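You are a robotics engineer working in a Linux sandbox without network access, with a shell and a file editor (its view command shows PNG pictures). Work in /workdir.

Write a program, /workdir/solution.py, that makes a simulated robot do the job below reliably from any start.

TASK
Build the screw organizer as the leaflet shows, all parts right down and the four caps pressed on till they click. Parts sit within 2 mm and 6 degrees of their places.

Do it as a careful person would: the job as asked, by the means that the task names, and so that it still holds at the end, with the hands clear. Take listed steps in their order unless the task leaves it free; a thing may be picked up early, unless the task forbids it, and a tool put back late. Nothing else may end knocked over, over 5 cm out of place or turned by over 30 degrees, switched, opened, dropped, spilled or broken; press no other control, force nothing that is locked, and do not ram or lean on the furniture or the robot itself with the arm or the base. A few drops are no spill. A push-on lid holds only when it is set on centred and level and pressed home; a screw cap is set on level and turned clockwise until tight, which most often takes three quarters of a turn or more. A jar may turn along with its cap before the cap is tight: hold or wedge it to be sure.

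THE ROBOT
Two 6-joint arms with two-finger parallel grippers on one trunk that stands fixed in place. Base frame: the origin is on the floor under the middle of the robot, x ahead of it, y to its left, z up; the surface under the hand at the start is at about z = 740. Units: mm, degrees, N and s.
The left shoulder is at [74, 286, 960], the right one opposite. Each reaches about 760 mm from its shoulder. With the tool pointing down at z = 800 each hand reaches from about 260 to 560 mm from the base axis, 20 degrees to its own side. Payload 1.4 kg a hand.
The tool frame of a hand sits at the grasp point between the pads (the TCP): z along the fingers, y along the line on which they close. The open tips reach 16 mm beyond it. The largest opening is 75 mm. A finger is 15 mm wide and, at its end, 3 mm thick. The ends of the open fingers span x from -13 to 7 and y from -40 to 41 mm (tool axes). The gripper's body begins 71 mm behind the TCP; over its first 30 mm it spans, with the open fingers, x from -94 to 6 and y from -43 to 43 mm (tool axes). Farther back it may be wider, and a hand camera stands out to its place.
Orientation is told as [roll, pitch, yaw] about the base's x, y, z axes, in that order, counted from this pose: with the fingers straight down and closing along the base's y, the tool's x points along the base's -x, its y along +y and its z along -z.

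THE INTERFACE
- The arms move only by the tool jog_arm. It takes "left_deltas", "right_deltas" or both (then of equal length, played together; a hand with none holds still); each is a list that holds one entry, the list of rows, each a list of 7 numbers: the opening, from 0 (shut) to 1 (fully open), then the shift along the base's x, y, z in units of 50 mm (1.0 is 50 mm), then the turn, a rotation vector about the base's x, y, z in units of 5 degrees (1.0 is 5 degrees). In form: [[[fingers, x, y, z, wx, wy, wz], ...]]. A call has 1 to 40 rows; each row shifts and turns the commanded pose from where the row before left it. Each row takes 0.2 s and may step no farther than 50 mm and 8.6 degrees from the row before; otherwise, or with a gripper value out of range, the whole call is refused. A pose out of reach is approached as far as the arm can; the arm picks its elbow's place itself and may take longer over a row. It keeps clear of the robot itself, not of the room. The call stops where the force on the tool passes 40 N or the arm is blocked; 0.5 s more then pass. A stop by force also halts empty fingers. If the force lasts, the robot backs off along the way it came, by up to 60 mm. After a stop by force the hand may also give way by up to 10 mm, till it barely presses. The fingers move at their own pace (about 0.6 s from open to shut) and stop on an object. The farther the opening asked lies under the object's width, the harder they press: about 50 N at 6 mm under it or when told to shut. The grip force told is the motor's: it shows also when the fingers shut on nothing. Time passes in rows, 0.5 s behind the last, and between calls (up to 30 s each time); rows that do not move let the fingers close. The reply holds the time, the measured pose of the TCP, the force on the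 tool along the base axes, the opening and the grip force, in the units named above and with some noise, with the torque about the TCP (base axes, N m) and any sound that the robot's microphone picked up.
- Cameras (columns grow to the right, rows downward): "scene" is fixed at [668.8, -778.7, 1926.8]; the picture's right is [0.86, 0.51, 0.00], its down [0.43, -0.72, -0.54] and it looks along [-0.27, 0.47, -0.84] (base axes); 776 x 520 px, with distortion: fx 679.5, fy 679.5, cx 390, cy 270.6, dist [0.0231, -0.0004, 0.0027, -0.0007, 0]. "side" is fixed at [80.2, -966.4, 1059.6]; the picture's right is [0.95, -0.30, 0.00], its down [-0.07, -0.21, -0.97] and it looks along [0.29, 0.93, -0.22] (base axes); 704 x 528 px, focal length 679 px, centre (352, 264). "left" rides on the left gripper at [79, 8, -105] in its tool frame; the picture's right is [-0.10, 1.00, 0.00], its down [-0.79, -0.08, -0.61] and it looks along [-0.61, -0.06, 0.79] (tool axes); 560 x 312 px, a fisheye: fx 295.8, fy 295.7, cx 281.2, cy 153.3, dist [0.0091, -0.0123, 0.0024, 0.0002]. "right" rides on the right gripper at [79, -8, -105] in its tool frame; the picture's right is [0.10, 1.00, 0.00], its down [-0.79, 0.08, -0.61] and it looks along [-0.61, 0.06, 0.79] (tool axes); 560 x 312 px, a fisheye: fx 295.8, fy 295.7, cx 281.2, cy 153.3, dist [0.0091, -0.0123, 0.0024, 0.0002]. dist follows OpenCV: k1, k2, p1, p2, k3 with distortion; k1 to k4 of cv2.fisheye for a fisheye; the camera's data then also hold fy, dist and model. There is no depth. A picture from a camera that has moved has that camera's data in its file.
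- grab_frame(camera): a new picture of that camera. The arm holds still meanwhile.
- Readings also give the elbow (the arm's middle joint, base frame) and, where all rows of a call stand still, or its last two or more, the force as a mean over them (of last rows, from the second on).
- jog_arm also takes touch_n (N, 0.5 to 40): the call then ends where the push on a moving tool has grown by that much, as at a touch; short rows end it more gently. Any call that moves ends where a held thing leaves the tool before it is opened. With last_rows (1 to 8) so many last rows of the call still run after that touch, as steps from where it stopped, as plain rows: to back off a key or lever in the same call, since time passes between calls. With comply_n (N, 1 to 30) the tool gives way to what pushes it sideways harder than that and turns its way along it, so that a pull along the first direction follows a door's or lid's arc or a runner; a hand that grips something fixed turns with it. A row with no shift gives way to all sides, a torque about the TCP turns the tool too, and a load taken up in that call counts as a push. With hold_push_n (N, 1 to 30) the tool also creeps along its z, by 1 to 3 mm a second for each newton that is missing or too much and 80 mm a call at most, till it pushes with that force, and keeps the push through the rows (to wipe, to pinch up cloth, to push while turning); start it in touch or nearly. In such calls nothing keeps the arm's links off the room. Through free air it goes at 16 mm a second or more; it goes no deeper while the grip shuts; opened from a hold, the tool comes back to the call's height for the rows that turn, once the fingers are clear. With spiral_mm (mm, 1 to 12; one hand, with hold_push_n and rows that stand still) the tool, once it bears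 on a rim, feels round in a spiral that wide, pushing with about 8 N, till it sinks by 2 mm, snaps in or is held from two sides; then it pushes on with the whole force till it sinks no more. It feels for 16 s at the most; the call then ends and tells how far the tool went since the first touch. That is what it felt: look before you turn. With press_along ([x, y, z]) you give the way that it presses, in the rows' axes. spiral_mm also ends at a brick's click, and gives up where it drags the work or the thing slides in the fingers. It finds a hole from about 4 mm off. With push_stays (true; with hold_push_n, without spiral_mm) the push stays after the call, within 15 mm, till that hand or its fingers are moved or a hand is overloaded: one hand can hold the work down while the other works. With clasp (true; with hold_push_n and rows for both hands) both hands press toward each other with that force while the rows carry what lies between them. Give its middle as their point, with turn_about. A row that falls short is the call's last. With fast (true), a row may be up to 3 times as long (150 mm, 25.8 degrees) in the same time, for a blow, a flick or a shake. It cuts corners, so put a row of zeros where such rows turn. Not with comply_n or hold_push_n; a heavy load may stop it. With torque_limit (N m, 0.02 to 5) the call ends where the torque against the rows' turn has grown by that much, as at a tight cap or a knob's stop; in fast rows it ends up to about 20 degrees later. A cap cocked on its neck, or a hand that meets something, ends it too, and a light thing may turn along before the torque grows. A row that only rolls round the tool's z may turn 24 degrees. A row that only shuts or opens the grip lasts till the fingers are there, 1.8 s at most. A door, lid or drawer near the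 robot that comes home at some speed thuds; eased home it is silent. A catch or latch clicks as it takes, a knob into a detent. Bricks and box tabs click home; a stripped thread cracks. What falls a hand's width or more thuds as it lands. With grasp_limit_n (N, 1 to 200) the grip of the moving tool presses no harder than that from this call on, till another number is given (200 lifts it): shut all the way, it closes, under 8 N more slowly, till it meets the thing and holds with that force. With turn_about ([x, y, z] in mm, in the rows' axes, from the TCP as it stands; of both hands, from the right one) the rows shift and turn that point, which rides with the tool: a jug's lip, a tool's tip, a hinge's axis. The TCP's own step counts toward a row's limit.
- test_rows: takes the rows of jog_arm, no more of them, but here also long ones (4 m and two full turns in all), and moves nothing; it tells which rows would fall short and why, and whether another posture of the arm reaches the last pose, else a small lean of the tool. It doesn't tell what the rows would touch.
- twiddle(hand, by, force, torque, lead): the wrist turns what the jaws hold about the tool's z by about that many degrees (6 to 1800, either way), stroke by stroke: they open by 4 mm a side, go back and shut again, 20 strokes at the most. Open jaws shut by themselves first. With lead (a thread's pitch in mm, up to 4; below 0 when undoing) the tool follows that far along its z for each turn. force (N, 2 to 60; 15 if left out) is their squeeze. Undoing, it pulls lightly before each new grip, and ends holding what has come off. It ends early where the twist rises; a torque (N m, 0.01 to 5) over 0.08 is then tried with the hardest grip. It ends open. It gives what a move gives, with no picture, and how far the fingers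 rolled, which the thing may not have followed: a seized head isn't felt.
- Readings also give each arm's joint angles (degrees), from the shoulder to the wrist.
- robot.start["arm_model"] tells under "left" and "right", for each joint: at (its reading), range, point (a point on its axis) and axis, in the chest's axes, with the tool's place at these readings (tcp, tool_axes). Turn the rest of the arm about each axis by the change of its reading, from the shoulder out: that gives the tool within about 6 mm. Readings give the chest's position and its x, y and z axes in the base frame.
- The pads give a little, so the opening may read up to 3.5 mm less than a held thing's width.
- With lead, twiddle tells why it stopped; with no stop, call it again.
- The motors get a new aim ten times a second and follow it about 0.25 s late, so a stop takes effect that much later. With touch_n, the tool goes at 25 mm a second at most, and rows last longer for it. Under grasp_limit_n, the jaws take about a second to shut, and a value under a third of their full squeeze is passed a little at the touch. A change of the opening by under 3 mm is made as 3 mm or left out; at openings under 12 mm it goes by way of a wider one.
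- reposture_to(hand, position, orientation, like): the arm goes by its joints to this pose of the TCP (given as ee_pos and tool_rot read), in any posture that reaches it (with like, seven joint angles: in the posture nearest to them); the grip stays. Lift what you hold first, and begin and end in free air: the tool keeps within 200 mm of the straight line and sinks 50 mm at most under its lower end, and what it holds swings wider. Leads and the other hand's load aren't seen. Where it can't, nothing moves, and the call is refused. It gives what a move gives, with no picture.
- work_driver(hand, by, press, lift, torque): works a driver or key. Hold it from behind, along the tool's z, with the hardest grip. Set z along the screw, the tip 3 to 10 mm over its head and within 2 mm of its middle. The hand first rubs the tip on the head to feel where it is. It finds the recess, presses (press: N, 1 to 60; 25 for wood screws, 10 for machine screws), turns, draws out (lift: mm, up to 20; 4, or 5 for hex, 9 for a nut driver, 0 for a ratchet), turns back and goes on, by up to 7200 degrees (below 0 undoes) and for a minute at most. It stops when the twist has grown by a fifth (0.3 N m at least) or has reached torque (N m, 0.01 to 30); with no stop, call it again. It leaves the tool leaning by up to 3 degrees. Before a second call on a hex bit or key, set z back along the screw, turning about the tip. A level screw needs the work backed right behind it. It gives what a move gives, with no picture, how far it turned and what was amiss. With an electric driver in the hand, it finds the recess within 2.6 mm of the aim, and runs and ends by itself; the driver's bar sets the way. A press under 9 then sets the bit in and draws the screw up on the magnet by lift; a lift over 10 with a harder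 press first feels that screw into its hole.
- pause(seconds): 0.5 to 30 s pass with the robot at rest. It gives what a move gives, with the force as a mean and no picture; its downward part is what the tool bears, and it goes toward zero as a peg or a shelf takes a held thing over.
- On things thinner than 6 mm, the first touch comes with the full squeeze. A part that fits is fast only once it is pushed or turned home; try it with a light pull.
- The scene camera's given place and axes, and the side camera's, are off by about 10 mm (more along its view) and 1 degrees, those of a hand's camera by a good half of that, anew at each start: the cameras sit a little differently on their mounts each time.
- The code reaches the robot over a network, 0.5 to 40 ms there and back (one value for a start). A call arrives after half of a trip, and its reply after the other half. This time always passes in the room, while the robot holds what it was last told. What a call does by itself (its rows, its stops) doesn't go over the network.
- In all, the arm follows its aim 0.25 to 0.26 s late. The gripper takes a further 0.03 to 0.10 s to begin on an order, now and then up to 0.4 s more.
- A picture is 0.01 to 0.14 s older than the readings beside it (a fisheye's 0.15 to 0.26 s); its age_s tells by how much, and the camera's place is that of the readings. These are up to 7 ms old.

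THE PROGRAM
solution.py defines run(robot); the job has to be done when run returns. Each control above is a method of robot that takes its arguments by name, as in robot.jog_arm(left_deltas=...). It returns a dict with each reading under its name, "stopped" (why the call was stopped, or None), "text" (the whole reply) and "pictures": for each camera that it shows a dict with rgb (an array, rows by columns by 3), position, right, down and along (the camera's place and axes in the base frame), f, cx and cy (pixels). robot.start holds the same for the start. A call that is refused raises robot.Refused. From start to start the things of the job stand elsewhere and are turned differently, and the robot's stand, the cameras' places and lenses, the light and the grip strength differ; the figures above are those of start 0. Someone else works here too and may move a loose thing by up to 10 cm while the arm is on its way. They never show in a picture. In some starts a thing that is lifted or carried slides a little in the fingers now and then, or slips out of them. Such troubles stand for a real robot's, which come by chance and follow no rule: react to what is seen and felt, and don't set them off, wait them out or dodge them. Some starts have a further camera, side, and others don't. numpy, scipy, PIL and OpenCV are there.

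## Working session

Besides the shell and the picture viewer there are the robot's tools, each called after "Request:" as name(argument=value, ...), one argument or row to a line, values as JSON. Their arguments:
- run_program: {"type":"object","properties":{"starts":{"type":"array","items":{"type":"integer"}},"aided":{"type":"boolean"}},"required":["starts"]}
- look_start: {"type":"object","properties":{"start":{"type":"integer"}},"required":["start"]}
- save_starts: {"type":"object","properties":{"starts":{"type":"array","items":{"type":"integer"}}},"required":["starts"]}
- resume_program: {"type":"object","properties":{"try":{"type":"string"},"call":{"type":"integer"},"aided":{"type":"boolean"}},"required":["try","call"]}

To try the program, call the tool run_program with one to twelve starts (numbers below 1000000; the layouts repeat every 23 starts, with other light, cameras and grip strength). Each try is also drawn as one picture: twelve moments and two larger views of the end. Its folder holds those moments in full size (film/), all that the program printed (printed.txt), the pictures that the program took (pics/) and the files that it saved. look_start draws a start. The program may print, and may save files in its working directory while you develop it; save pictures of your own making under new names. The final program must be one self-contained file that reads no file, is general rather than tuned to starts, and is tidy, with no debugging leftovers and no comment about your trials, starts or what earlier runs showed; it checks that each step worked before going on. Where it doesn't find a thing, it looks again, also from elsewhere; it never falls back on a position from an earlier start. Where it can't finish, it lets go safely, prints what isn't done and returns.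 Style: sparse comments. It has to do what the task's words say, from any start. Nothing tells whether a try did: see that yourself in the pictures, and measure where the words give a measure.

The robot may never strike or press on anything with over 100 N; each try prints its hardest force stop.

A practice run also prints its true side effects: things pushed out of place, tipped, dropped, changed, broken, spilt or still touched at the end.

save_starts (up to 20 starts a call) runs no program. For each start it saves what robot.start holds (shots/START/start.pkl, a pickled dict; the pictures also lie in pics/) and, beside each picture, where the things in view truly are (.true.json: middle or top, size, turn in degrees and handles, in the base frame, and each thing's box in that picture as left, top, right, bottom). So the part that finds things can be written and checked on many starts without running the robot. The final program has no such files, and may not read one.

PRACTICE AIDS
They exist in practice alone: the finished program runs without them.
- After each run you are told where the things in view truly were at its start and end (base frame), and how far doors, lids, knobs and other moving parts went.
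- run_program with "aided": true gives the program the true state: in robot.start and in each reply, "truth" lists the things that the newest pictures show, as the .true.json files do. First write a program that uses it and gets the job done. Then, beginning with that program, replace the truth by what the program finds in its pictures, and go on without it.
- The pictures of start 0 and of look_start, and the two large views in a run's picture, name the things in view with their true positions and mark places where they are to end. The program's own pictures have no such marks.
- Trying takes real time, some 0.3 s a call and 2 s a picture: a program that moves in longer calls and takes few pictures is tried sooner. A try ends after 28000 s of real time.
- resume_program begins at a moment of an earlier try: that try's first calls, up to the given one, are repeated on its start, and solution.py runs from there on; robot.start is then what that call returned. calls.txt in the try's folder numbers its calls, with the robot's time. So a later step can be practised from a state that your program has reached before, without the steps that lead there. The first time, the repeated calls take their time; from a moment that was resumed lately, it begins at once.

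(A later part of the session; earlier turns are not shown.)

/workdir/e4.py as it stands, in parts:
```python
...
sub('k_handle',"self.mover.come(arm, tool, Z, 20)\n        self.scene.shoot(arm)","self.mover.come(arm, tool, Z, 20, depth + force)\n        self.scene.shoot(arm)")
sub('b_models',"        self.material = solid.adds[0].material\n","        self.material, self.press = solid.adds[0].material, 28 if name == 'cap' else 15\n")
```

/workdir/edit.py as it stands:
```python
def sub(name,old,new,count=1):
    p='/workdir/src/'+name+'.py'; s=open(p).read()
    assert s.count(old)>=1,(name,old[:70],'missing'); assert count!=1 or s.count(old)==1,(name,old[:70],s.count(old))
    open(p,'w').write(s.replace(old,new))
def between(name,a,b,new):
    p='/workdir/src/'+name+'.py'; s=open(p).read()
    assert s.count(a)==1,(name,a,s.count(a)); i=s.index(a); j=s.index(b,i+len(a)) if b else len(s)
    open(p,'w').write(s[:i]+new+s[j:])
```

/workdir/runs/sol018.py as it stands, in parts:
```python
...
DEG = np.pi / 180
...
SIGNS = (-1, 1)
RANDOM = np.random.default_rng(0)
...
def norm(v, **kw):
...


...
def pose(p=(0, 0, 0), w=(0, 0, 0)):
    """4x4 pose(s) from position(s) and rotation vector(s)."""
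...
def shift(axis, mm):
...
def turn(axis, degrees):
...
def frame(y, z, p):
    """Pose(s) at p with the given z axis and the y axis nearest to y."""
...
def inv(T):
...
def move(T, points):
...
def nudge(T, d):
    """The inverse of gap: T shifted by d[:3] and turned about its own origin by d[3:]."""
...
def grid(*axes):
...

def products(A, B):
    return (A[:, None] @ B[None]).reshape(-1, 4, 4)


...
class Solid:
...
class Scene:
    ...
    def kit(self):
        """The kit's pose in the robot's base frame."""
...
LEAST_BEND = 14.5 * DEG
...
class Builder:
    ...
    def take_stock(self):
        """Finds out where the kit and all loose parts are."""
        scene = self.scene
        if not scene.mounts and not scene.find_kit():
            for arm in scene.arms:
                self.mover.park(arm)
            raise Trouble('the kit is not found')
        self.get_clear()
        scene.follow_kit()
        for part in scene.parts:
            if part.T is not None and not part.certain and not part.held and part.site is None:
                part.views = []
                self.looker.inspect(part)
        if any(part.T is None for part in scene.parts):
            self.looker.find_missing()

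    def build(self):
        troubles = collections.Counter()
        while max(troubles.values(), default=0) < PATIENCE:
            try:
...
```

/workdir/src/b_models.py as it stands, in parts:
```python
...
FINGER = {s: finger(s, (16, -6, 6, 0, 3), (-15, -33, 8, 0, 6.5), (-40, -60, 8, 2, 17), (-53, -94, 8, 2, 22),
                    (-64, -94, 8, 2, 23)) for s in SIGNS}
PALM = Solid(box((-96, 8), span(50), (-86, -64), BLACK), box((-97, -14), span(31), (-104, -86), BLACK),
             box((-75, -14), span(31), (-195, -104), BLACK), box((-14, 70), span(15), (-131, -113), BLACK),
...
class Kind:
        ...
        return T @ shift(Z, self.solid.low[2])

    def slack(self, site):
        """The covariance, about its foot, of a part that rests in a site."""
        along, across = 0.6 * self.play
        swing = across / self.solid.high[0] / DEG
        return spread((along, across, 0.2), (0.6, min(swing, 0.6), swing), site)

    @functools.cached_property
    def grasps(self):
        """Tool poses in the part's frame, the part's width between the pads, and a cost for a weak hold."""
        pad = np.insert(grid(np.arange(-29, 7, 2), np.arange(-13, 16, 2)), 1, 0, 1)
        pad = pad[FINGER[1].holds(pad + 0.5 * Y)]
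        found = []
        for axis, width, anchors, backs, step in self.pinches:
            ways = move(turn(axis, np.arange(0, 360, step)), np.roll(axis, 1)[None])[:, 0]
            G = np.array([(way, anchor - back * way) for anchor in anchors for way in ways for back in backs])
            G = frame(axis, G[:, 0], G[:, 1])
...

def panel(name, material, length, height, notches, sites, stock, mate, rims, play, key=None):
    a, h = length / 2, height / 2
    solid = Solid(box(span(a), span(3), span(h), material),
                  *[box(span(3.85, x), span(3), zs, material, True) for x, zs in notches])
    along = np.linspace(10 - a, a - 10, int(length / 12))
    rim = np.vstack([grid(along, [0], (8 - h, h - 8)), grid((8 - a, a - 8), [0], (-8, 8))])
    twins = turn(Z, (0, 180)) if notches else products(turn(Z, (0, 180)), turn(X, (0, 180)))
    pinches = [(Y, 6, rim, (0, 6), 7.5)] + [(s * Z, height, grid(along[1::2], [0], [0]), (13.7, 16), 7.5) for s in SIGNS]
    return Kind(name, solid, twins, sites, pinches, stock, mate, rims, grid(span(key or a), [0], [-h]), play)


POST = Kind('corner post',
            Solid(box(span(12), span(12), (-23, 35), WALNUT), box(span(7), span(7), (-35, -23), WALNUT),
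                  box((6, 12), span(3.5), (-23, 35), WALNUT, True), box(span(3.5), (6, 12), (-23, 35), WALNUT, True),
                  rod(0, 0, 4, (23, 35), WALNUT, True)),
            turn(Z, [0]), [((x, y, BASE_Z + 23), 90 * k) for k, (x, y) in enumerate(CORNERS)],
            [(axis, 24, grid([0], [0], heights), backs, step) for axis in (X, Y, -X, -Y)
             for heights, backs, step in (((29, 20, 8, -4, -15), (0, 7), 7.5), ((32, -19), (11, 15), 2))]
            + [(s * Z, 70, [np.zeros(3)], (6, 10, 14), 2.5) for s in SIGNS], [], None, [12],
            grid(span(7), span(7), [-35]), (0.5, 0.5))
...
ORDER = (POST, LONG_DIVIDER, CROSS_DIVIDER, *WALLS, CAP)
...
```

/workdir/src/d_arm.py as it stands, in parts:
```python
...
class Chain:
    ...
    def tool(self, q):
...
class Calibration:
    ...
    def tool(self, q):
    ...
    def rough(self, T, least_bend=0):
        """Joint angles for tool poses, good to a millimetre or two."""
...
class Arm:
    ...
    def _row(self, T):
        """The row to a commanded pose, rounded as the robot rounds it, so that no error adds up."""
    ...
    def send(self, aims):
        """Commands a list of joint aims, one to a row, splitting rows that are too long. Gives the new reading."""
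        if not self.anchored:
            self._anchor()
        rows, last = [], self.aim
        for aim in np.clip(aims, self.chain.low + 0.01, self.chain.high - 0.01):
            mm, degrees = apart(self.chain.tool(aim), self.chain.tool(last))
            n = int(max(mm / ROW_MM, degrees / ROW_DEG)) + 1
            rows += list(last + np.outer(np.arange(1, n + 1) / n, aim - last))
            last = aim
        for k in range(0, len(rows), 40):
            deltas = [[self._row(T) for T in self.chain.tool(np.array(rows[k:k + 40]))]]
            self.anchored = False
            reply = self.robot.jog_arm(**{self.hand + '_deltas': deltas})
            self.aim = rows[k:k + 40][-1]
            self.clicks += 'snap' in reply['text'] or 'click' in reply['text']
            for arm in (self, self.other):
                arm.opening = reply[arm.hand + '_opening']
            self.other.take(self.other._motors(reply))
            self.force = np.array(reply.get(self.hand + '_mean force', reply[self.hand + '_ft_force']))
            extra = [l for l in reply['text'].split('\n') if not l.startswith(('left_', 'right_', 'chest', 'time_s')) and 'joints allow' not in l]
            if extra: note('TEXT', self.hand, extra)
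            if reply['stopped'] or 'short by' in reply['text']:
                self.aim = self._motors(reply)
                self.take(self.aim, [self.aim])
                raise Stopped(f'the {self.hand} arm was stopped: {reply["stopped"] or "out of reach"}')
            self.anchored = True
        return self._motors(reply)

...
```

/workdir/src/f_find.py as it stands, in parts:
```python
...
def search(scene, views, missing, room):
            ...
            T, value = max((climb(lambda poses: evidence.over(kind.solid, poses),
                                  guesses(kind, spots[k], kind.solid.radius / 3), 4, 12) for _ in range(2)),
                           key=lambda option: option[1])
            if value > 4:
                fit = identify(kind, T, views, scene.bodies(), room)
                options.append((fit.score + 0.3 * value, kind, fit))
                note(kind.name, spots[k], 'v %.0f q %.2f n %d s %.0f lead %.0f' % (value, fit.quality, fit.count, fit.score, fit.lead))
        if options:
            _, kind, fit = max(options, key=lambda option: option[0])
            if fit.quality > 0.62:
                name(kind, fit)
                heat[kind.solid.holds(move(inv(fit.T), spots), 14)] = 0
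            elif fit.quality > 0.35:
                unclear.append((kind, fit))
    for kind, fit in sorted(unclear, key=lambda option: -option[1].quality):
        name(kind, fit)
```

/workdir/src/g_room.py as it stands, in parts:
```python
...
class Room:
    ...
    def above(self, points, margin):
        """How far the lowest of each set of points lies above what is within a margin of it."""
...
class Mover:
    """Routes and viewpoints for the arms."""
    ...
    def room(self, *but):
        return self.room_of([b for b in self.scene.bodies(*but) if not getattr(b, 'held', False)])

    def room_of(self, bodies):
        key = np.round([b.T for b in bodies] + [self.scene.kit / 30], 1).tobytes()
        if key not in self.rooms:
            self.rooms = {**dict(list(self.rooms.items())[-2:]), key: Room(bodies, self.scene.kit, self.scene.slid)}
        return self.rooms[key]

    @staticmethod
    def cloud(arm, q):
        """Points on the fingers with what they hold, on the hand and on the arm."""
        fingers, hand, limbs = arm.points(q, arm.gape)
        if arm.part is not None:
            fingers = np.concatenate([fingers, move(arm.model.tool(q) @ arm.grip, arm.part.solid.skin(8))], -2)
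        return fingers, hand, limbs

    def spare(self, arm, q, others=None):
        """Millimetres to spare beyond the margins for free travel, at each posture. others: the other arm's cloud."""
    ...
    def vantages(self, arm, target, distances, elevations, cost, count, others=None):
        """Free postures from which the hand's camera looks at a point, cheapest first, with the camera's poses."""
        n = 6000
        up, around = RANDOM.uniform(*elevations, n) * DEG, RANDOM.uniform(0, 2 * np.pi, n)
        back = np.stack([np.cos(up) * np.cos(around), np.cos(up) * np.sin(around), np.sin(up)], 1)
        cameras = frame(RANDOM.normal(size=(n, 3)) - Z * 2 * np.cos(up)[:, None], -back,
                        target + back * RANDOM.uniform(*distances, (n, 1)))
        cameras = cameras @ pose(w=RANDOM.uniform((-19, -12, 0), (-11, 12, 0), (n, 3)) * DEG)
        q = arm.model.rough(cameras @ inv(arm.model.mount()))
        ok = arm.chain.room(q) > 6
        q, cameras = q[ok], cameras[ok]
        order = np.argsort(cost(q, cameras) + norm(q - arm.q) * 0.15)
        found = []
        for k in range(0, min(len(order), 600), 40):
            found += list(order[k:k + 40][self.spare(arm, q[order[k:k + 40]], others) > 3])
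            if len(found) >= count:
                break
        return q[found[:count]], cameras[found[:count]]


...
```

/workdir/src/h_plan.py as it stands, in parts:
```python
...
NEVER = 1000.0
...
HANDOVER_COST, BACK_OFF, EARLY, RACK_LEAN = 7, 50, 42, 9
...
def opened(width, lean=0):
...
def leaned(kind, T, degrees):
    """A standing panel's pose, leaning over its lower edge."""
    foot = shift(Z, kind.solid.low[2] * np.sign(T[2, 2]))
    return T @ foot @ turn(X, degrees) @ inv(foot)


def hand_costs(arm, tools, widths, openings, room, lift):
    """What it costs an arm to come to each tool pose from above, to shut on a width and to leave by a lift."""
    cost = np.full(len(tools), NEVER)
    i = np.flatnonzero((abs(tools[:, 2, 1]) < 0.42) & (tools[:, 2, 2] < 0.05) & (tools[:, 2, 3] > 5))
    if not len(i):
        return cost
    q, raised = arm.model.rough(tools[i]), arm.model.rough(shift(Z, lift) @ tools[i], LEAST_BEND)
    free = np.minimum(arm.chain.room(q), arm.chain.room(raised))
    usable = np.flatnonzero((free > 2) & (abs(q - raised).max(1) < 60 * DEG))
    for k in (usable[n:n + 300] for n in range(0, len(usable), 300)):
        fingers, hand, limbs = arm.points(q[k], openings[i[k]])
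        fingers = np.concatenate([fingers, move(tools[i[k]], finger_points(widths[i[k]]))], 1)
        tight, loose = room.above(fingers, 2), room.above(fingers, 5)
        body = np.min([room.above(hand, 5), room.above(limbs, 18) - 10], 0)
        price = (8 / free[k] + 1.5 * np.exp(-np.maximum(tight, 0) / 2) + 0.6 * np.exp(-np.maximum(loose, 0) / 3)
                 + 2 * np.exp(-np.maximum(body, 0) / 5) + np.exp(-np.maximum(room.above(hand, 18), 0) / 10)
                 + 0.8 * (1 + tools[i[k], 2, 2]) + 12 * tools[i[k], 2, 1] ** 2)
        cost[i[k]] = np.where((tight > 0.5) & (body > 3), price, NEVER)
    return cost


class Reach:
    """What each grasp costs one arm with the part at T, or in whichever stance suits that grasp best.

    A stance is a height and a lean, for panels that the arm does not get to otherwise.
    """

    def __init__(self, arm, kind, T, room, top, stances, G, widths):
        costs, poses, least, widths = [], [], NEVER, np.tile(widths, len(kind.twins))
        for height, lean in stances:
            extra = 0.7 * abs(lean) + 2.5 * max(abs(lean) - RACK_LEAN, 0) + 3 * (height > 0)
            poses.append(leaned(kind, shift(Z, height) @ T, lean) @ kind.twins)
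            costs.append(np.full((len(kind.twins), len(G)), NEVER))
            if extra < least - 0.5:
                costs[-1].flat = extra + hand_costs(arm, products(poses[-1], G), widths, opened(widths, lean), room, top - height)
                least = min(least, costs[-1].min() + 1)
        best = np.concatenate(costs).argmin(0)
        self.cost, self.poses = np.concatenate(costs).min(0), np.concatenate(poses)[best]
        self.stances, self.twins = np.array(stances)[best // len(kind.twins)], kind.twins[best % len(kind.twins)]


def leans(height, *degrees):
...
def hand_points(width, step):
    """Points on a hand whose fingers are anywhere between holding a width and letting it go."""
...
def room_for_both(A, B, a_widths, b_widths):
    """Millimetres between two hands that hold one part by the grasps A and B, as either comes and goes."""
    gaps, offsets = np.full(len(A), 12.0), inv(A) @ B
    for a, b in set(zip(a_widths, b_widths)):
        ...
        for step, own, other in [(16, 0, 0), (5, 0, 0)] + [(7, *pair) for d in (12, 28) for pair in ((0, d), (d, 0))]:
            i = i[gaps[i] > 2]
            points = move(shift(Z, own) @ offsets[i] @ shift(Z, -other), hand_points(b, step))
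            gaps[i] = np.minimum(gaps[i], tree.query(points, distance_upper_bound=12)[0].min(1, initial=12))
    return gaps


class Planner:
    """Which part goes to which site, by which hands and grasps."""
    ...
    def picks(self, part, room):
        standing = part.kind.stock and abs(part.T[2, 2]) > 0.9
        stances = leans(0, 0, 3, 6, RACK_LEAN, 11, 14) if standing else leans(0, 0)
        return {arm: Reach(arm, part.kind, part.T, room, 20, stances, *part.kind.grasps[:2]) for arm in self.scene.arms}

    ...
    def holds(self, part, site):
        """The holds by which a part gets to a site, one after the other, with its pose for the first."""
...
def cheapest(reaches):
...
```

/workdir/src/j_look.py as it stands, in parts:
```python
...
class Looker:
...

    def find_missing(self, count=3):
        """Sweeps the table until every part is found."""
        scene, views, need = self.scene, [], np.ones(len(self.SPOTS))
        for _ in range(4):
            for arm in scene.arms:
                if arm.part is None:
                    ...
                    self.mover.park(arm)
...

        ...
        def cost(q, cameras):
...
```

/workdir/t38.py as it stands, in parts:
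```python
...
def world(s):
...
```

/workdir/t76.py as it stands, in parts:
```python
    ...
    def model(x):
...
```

```bash
cd /workdir; cat > e6.py <<'E'
from edit import *
sub('f_find','''            _, kind, fit = max(options, key=lambda option: option[0])
            if fit.quality > 0.62:
''','''            merit, kind, fit = max(options, key=lambda option: option[0])
            if fit.quality > 0.62 and fit.count > 80:
''')
sub('f_find','''                unclear.append((kind, fit))
    for kind, fit in sorted(unclear, key=lambda option: -option[1].quality):
''','''                unclear.append((merit, kind, fit))
    for _, kind, fit in sorted(unclear, key=lambda option: -option[0]):
''')
sub('j_look','''    def find_missing(self, count=3):
        """Sweeps the table until every part is found."""
        scene, views, need = self.scene, [], np.ones(len(self.SPOTS))
''','''    def find_missing(self, count=4):
        """Sweeps the table, most of all beside the kit, until every part is found."""
        scene, views, need = self.scene, [], np.where(abs(self.SPOTS[:, 0]) > 115, 1, 0.6)
''')
# chunks
sub('h_plan','''            i = i[gaps[i] > 2]
            points = move(shift(Z, own) @ offsets[i] @ shift(Z, -other), hand_points(b, step))
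            gaps[i] = np.minimum(gaps[i], tree.query(points, distance_upper_bound=12)[0].min(1, initial=12))
''','''            i, points = i[gaps[i] > 2], hand_points(b, step)
            for k in batches(i, 100):
                moved = move(shift(Z, own) @ offsets[k] @ shift(Z, -other), points)
                gaps[k] = np.minimum(gaps[k], tree.query(moved, distance_upper_bound=12)[0].min(1))
''')
sub('h_plan',"for k in (usable[n:n + 300] for n in range(0, len(usable), 300)):","for k in batches(usable, 150):")
sub('a_geom','''def products(A, B):''','''def batches(items, size):
    return [items[k:k + size] for k in range(0, len(items), size)]


def products(A, B):''')
sub('g_room','''        for k in range(0, min(len(order), 600), 40):
            found += list(order[k:k + 40][self.spare(arm, q[order[k:k + 40]], others) > 3])
''','''        for k in batches(order[:600], 40):
            found += list(k[self.spare(arm, q[k], others) > 3])
''')
sub('d_arm','''        for k in range(0, len(rows), 40):
            deltas = [[self._row(T) for T in self.chain.tool(np.array(rows[k:k + 40]))]]
''','''        for batch in batches(np.array(rows), 40):
            deltas = [[self._row(T) for T in self.chain.tool(batch)]]
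''')
sub('d_arm',"self.aim = rows[k:k + 40][-1]","self.aim = batch[-1]")
# lying posts are swung round by the pads
sub('h_plan','''    """A standing panel's pose, leaning over its lower edge."""
    foot =''','''    """A part's pose as the pads may set it askew: a standing panel leans over its lower edge, a lying post swings round."""
    if kind is POST:
        return nudge(T, np.r_[0, 0, 0, degrees * DEG * Z])
    foot =''')
sub('h_plan',"""            extra = 0.7 * abs(lean) + 2.5 * max(abs(lean) - RACK_LEAN, 0) + 3 * (height > 0)
""","""            extra = 0.7 * abs(lean) + 2.5 * max(abs(lean) - RACK_LEAN, 0) * (kind is not POST) + 3 * (height > 0)
""")
sub('h_plan',"A stance is a height and a lean, for panels that","A stance is a height and a lean, for parts that")
between('h_plan',"        standing = part.kind.stock","        return {arm: Reach(arm, part.kind","""        standing, stances = abs(part.T[2, 2]) > 0.9, leans(0, 0)
        if part.kind.stock and standing:
            stances += leans(0, 3, 6, RACK_LEAN, 11, 14)
        elif part.kind is POST and abs(part.T[2, 2]) < 0.3:
            stances += leans(0, 8, 16, 24, 32, 40)
""")
sub('b_models',"((32, -19), (11, 15), 2))]","((32.5, -19), (7, 11, 15), 2.5))]")
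E
PYTHONPATH=. python e6.py
cat > t85.py <<'E'
from t38 import *
import env
env.note=lambda *a:None; note=env.note
for s in (4,6,7,10,19,22,17,12,15,16,20):
  for dx in (-12,0,12):
    sc=world(s)
    for a in sc.arms: a.model.kit=a.model.kit@shift(X,dx)
    pl=Planner(sc,Mover(sc)); out=''
    for p in sc.parts:
        if p.kind is POST and abs(p.T[0,3])>115:
            pk=pl.picks(p,pl.mover.room(*[q for q in sc.parts if q.kind is POST])); r=min(pk.values(),key=lambda r:r.cost.min()); k=r.cost.argmin()
            if r.cost[k]>3: out+=' %s%s c%.0f n%d yaw%d'%(p.T[:2,3].round(),'L'*bool(p.T[2,3]<30),r.cost[k],(r.cost<NEVER).sum(),r.stances[k][1])
    print(s,dx,out,flush=True)
E
time python t85.py
```

```text
4 -12 
4 0 
4 12 
6 -12 
6 0 
6 12 
7 -12 
7 0  [173. 343.] c4 n2 yaw0
7 12  [133. 263.] c3 n2 yaw0 [173. 343.] c1000 n0 yaw0
10 -12 
10 0 
10 12 
19 -12 
19 0 
19 12 
22 -12  [154. 174.]L c1000 n0 yaw0
22 0  [154. 174.]L c1000 n0 yaw0
22 12  [154. 174.]L c1000 n0 yaw0
17 -12 
17 0 
17 12 
12 -12 
12 0 
12 12 
15 -12  [137. -55.]L c9 n1 yaw8
15 0  [137. -55.]L c20 n1 yaw24
15 12  [137. -55.]L c25 n2 yaw-32
16 -12 
16 0 
16 12  [159. 267.]L c6 n1 yaw0
20 -12 
20 0 
20 12 
real	0m23.176s
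user	0m22.837s
sys	0m0.284s
```

```bash
cd /workdir; cat > t86.py <<'E'
from t38 import *
import env
env.note=lambda *a:None; note=env.note
pad = np.insert(grid(np.arange(-29, 7, 2), np.arange(-13, 16, 2)), 1, 0, 1); pad = pad[FINGER[1].holds(pad + 0.5 * Y)]
def margins(arm,room,tools,op):
    q=arm.model.rough(tools); free=np.minimum(arm.chain.room(q),arm.chain.room(arm.model.rough(shift(Z,20)@tools,LEAST_BEND))); m=np.minimum(free-2,0)*10-20; ok=free>2
    for k in batches(np.flatnonzero(ok),200):
        f,h,l=arm.points(q[k],np.full(len(k),op)); m[k]=np.min([room.above(f,2)-.5,room.above(h,5)-3,room.above(l,18)-13,(free[k]-2)*2],0)
    return m
for s,x,y in ((22,154,174),(15,137,-55),(7,173,343),(7,133,263)):
  sc=world(s); p=min(sc.parts,key=lambda p:norm(p.T[:2,3]-[x,y])); room=Mover(sc).room(*[q for q in sc.parts if q.kind is POST]); print(s,p.T[:3,3],p.T[:3,2],p.info['yaw'])
  ax=X if abs(p.T[2,0])<.5 else Y; up=np.cross(ax,Z)
  for arm in sc.arms:
    for yawmax,rollmax in ((0,0),(20,0),(45,0),(0,15),(25,15),(45,25)):
        def make(v):
            G=frame(ax*np.sign(v[:,5:6]),np.cos(v[:,0:1])*Z+np.sin(v[:,0:1])*up,v[:,1:2]*Z+v[:,2:3]*up)
            area=np.min([POST.solid.holds(move(G,pad+sg*11.5*Y)).sum(1) for sg in SIGNS],0)*4
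            return nudge(p.T@turn(Z,np.clip(v[:,4],-1,1)*rollmax),np.outer(np.clip(v[:,3],-1,1)*yawmax*DEG,[0,0,0,0,0,1]))@G,area
        def score(v):
            T,area=make(v); m=np.full(len(v),-500.); ok=area>=30; m[ok]=margins(arm,room,T[ok],40 if not yawmax else 60); return m
        sd=np.array([2,25,15,1,1,1]); v=RANDOM.normal(size=(3000,6))*sd; m=score(v)
        for z in np.geomspace(.3,.02,10):
            b=np.argsort(-m)[:20]; w=np.repeat(v[b],12,0)+RANDOM.normal(size=(240,6))*sd*z; v=np.vstack([v[b],w]); m=np.r_[m[b],score(w)]
        k=m.argmax(); T,area=make(v[k:k+1]); print('  ',arm.hand,yawmax,rollmax,'margin %.1f'%m[k],'dir',T[0,:3,2],'tcp',T[0,:3,3],'area',area,np.clip(v[k,3:5],-1,1),flush=True)
        if m[k]<-30 and rollmax==0 and yawmax==45: break
E
time python t86.py
```

```text
22 [154. 174.  12.] [ 0.95 -0.31  0.  ] 72.0
   left 0 0 margin 6.2 dir [ 0.65 -0.21 -0.73] tcp [127.99 182.45  33.77] area [32] [0.32 0.48]
   left 20 0 margin 5.5 dir [ 0.64 -0.24 -0.73] tcp [129.1  183.31  33.24] area [36] [-0.12  1.  ]
   left 45 0 margin 5.9 dir [ 0.65 -0.23 -0.73] tcp [127.97 183.18  33.84] area [32] [-0.03 -0.94]
   left 0 15 margin 9.7 dir [ 0.74 -0.06 -0.67] tcp [130.43 176.23  32.79] area [40] [1.   0.93]
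   left 25 15 margin 9.4 dir [ 0.71 -0.11 -0.7 ] tcp [128.16 178.59  33.55] area [36] [-0.02  0.68]
   left 45 25 margin 9.4 dir [ 0.69 -0.15 -0.71] tcp [129.83 179.9   33.61] area [40] [-0.1   0.39]
   right 0 0 margin -90.6 dir [-0.39  0.13 -0.91] tcp [136.15 179.8   -7.97] area [72] [ 0.23 -0.51]
   right 20 0 margin -20.0 dir [ 0.99  0.03 -0.14] tcp [151.6  173.92  24.39] area [172] [ 1. -1.]
   right 45 0 margin -16.3 dir [ 0.71  0.36 -0.6 ] tcp [124.69 159.06  27.28] area [36] [ 1.   -0.07]
   right 0 15 margin -90.6 dir [-0.46  0.38 -0.8 ] tcp [146.57 181.33  -5.43] area [84] [0.23 1.  ]
   right 25 15 margin -5.7 dir [ 0.77  0.25 -0.58] tcp [126.87 165.5   31.13] area [40] [1. 1.]
   right 45 25 margin -2.2 dir [ 0.73  0.33 -0.6 ] tcp [125.89 164.74  28.03] area [60] [0.48 1.  ]
15 [137. -55.  16.] [-0.47  0.88  0.  ] 28.0
   left 0 0 margin 12.8 dir [ 0.33 -0.62 -0.72] tcp [122.52 -27.77  37.96] area [36] [ 0.53 -1.  ]
   left 20 0 margin 14.3 dir [ 0.52 -0.47 -0.71] tcp [132.44 -50.89  37.84] area [40] [1. 1.]
   left 45 0 margin 16.6 dir [ 0.66 -0.21 -0.72] tcp [125.91 -51.43  37.9 ] area [40] [0.98 0.27]
   left 0 15 margin 12.3 dir [ 0.47 -0.52 -0.71] tcp [133.39 -59.25  37.42] area [36] [ 1.   -0.91]
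   left 25 15 margin 16.9 dir [ 0.47 -0.48 -0.74] tcp [118.03 -36.75  37.94] area [36] [1.   0.55]
   left 45 25 margin 18.0 dir [ 0.62 -0.26 -0.74] tcp [122.34 -48.3   37.83] area [40] [1.   0.22]
   right 0 0 margin -90.6 dir [ 0.44 -0.82 -0.38] tcp [141.08 -62.68   4.39] area [172] [0.55 1.  ]
   right 20 0 margin -90.6 dir [-0.24  0.97 -0.1 ] tcp [137.26 -56.07   3.51] area [156] [-0.71  0.18]
   right 45 0 margin 12.8 dir [ 0.68 -0.21 -0.7 ] tcp [113.29 -47.75  37.85] area [36] [ 1.   -0.38]
   right 0 15 margin -90.6 dir [ 0.47 -0.82 -0.32] tcp [141.59 -60.85   0.47] area [72] [-1.   -0.32]
   right 25 15 margin 5.2 dir [ 0.1   0.84 -0.53] tcp [132.81 -76.76  35.87] area [32] [-1. -1.]
   right 45 25 margin 13.7 dir [ 0.65 -0.06 -0.76] tcp [136.82 -61.49  37.87] area [32] [ 0.84 -0.61]
7 [173. 343.  35.] [0. 0. 1.] 177.0
   left 0 0 margin -90.6 dir [-0.05 -1.   -0.04] tcp [172.45 332.41  10.76] area [44] [0.13 0.7 ]
   left 20 0 margin -90.6 dir [-0.07 -0.99 -0.12] tcp [173.15 345.03   8.37] area [40] [-0.06  1.  ]
   left 45 0 margin 5.8 dir [ 0.59 -0.66 -0.47] tcp [180.49 334.68  69.61] area [44] [1.   0.17]
   left 0 15 margin -90.6 dir [-0.11 -0.98 -0.18] tcp [172.62 339.7    9.72] area [60] [ 0.53 -0.24]
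   left 25 15 margin -20.0 dir [ 0.41 -0.91  0.04] tcp [169.09 351.69  48.06] area [232] [0.49 1.  ]
   left 45 25 margin 26.0 dir [ 0.69 -0.46 -0.55] tcp [163.04 349.67  74.19] area [44] [1.   0.57]
   right 0 0 margin -90.6 dir [-0.02 -0.43 -0.9 ] tcp [172.35 330.69   6.38] area [68] [-0.97  0.92]
   right 20 0 margin -90.6 dir [ 0.18 -0.62 -0.76] tcp [174.88 336.71   6.49] area [32] [0.98 1.  ]
   right 45 0 margin -90.6 dir [ 0.61 -0.77 -0.19] tcp [180.79 333.18   9.35] area [36] [0.92 0.48]
7 [133. 263.  35.] [0. 0. 1.] 84.0
   left 0 0 margin 23.9 dir [ 0.83 -0.09 -0.55] tcp [139.7  262.3   72.92] area [40] [-0.78 -0.59]
   left 20 0 margin 23.8 dir [ 0.83 -0.1  -0.55] tcp [140.03 262.12  72.85] area [44] [-0.06  0.02]
   left 45 0 margin 24.6 dir [ 0.83 -0.13 -0.55] tcp [140.57 261.81  73.31] area [36] [-0.06 -0.11]
   left 0 15 margin 21.6 dir [ 0.82 -0.1  -0.56] tcp [141.91 261.97  68.66] area [64] [-0.43 -0.04]
   left 25 15 margin 21.1 dir [ 0.81 -0.12 -0.58] tcp [140.12 261.95  67.57] area [92] [ 0.09 -0.3 ]
   left 45 25 margin 15.7 dir [ 0.67 -0.27 -0.69] tcp [120.12 268.13  79.76] area [32] [-0.46  0.19]
   right 0 0 margin -20.0 dir [ 0.98 -0.1  -0.17] tcp [136.46 262.64   4.05] area [188] [-0.87 -1.  ]
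   right 20 0 margin 4.4 dir [ 0.85  0.21 -0.48] tcp [138.76 264.44  62.16] area [172] [1.  0.7]
   right 45 0 margin 13.9 dir [ 0.71  0.43 -0.56] tcp [119.4  254.82  78.58] area [32] [ 0.82 -1.  ]
   right 0 15 margin 6.0 dir [ 0.88  0.14 -0.45] tcp [139.02 263.95  73.38] area [36] [-0.95  1.  ]
   right 25 15 margin 18.6 dir [ 0.86  0.27 -0.44] tcp [133.15 263.05  76.38] area [36] [0.34 1.  ]
   right 45 25 margin 14.7 dir [ 0.69  0.53 -0.48] tcp [131.62 261.93  77.51] area [32] [ 1.   -0.05]
real	0m20.678s
user	0m19.432s
sys	0m0.942s
```

```bash
cd /workdir; cat > e7.py <<'E'
from edit import *
between('b_models','''    @functools.cached_property
    def grasps''','def panel(','''    def graded(self, G, widths):
        """Those of some grasps that hold: tool poses in the part's frame, widths between the pads, costs for a weak hold."""
        def overlap(k):
            faces = (move(G[k], PAD + s * (widths[k, None, None] / 2 - 0.5) * Y) for s in SIGNS)
            return 4 * np.min([self.solid.holds(face).sum(1) for face in faces], 0)

        area = np.concatenate([overlap(k) for k in batches(np.arange(len(G)), 200)])
        ok = (area >= 30) & (move(inv(G), self.solid.corners)[..., 2].min(1) > -52)
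        G, widths, area = G[ok], widths[ok], area[ok]
        return G, widths, 25 / area + (33 / area) ** 4 + (norm(G[:, :2, 3]) / 70) ** 2 + 2 * (widths > 60)

    @functools.cached_property
    def grasps(self):
        rows = [(axis, way, anchor - back * way, np.full(3, width)) for axis, width, anchors, backs, step in self.pinches
                for way in move(turn(axis, np.arange(0, 360, step)), np.roll(axis, 1)[None])[:, 0]
                for anchor in anchors for back in backs]
        axes, ways, places, widths = np.array(rows, float).transpose(1, 0, 2)
        return self.graded(frame(axes, ways, places), widths[:, 0])


''')
sub('b_models','''PALM = Solid(''','''PAD = np.array([p for p in grid(np.arange(-29, 7, 2), [0], np.arange(-13, 16, 2)) if FINGER[1].holds(p + 0.5 * Y)])
PALM = Solid(''')
between('b_models',"            [(axis, 24, grid([0], [0], heights)","            + [(s * Z, 70","""            [(axis, 24, grid([0], [0], heights), backs, 7.5) for axis in (X, Y, -X, -Y)
             for heights, backs in (((29, 20, 8, -4, -15), (0, 7)), ((32, -19), (12,)))]
""")
sub('h_plan','''    @staticmethod
    def place(''','''    def enrich(self, part, n=30000):
        """Adds grasps between the usual ones for a part that those hardly get to."""
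        kind, room = part.kind, self.mover.room(part)
        if kind.stock and abs(part.T[2, 2]) > 0.9 or cheapest(self.picks(part, room)) < 2.5:
            return
        k = RANDOM.integers(len(kind.grasps[0]), size=n)
        G = kind.grasps[0][k] @ pose(RANDOM.normal(size=(n, 3)) * [3, 0, 4], np.outer(RANDOM.normal(size=n), 4 * DEG * Y))
        G, widths, weak = found = kind.graded(G, kind.grasps[1][k])
        tools = part.T @ kind.twins[RANDOM.integers(len(kind.twins), size=len(G))] @ G
        cost = weak + np.min([hand_costs(arm, tools, widths, opened(widths), room, 20) for arm in self.scene.arms], 0)
        k = np.argsort(cost)[:min(60, (cost < NEVER).sum())]
        kind.grasps = [np.concatenate([old, new[k]]) for old, new in zip(kind.grasps, found)]

    @staticmethod
    def place(''')
sub('p_main','''            self.looker.find_missing()
''','''            self.looker.find_missing()
        for part in scene.parts:
            if part.T is not None and not part.held and part.site is None:
                self.planner.enrich(part)
''')
E
PYTHONPATH=. python e7.py
cat > t85.py <<'E'
from t38 import *
import env
env.note=lambda *a:None; note=env.note
print([(k.name,len(k.grasps[0])) for k in ORDER]); g0=POST.grasps
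for s in (4,6,7,10,19,22,17,12,15,16,20):
  for dx in (-12,0,12):
    sc=world(s); POST.grasps=g0; t0=time.time()
    for a in sc.arms: a.model.kit=a.model.kit@shift(X,dx)
    pl=Planner(sc,Mover(sc)); out=''
    for p in sc.parts:
        if p.kind is POST: pl.enrich(p)
    for p in sc.parts:
        if p.kind is POST and abs(p.T[0,3])>115:
            pk=pl.picks(p,pl.mover.room(*[q for q in sc.parts if q.kind is POST])); r=min(pk.values(),key=lambda r:(r.cost+POST.grasps[2]).min()); k=(r.cost+POST.grasps[2]).argmin()
            if r.cost[k]>2: out+=' %s%s c%.1f w%.1f n%d yaw%d'%(p.T[:2,3].round(),'L'*bool(p.T[2,3]<30),r.cost[k],POST.grasps[2][k],(r.cost<NEVER).sum(),r.stances[k][1])
    print(s,dx,out,'%.0fs'%(time.time()-t0),flush=True)
E
time python t85.py
```

```text
[('corner post', 3040), ('long divider', 1976), ('cross divider', 1842), ('long wall', 2012), ('short wall', 1852), ('cap', 384)]
4 -12  1s
4 0  1s
4 12  1s
6 -12  1s
6 0  1s
6 12  1s
7 -12  [133. 263.] c2.1 w0.2 n3 yaw0 3s
7 0  [133. 263.] c2.2 w0.1 n10 yaw0 [173. 343.] c2.3 w0.9 n4 yaw0 5s
7 12  [133. 263.] c3.1 w0.8 n3 yaw0 [173. 343.] c4.6 w1.5 n1 yaw0 5s
10 -12  [124. 262.] c2.4 w0.1 n8 yaw0 1s
10 0  [171. 238.] c2.0 w0.7 n5 yaw0 [124. 262.] c2.0 w0.6 n11 yaw0 3s
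10 12  [171. 238.] c1000.0 w0.1 n0 yaw0 [124. 262.] c2.3 w0.7 n5 yaw0 3s
19 -12  1s
19 0  1s
19 12  [161. 294.]L c2.1 w0.2 n3 yaw0 1s
22 -12  [154. 174.]L c1000.0 w0.1 n0 yaw0 3s
22 0  [154. 174.]L c1000.0 w0.1 n0 yaw0 3s
22 12  [154. 174.]L c1000.0 w0.1 n0 yaw0 3s
17 -12  9s
17 0  [-188.  322.]L c2.3 w0.1 n2 yaw0 5s
17 12  5s
12 -12  1s
12 0  1s
12 12  1s
15 -12  [137. -55.]L c6.5 w0.1 n2 yaw0 4s
15 0  [137. -55.]L c4.4 w0.3 n1 yaw0 4s
15 12  [137. -55.]L c3.1 w0.3 n1 yaw0 4s
16 -12  1s
16 0  3s
16 12  [159. 267.]L c3.3 w2.4 n4 yaw0 3s
20 -12  1s
20 0  1s
20 12  1s
real	1m21.761s
user	1m19.964s
sys	0m0.677s
```

```bash
cd /workdir && ls && wc -l src/*.py
```

```text
build.py
crops.py
dev
dev0.py
ds.py
ds014.pkl
ds015.pkl
ds017.pkl
e1.py
e2.py
e3.py
e4.py
e5.py
e6.py
e7.py
edit.py
env.py
exp1.py
exp1fits.pkl
fits.pkl
kitpar.py
mounts.pkl
old
par.pkl
pics
rec.py
rp.py
runs
seg.py
shots
solution.py
src
st.py
start0
strip.py
summ.py
t1.py
t10.py
t11.py
t12.py
t13.py
t14.py
t15.py
t16.py
t17.py
t18.py
t2.py
t20.py
t21.py
t22.py
t23.py
t24.py
t25.py
t26.py
t27.py
t28.py
t29.py
t3.py
t30.py
t31.py
t32.py
t33.py
t34.py
t35.py
t36.py
t37.py
t38.py
t39.py
t4.py
t40.py
t41.py
t42.py
t43.py
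t44.py
t45.py
t46.py
t47.py
t48.py
t49.py
t5.py
t50.py
t51.py
t52.py
t53.py
t54.py
t55.py
t56.py
t57.py
t58.py
t59.py
t6.py
t60.py
t61.py
t62.py
t63.py
t64.py
t65.py
t66.py
t7.py
t70.py
t71.py
t72.py
t73.npy
t73.py
t74.py
t75.npy
t75.py
t76.py
t8.py
t80.py
t81.py
t82.py
t83.py
t84.py
t85.py
t86.py
t9.py
t_rect.py
tools.py
v
   265 src/a_geom.py
   163 src/b_models.py
   334 src/c_vision.py
   392 src/d_arm.py
   171 src/e_scene.py
   165 src/f_find.py
   196 src/g_room.py
   258 src/h_plan.py
   113 src/j_look.py
   163 src/k_handle.py
   214 src/m_insert.py
   182 src/p_main.py
  2616 total
```

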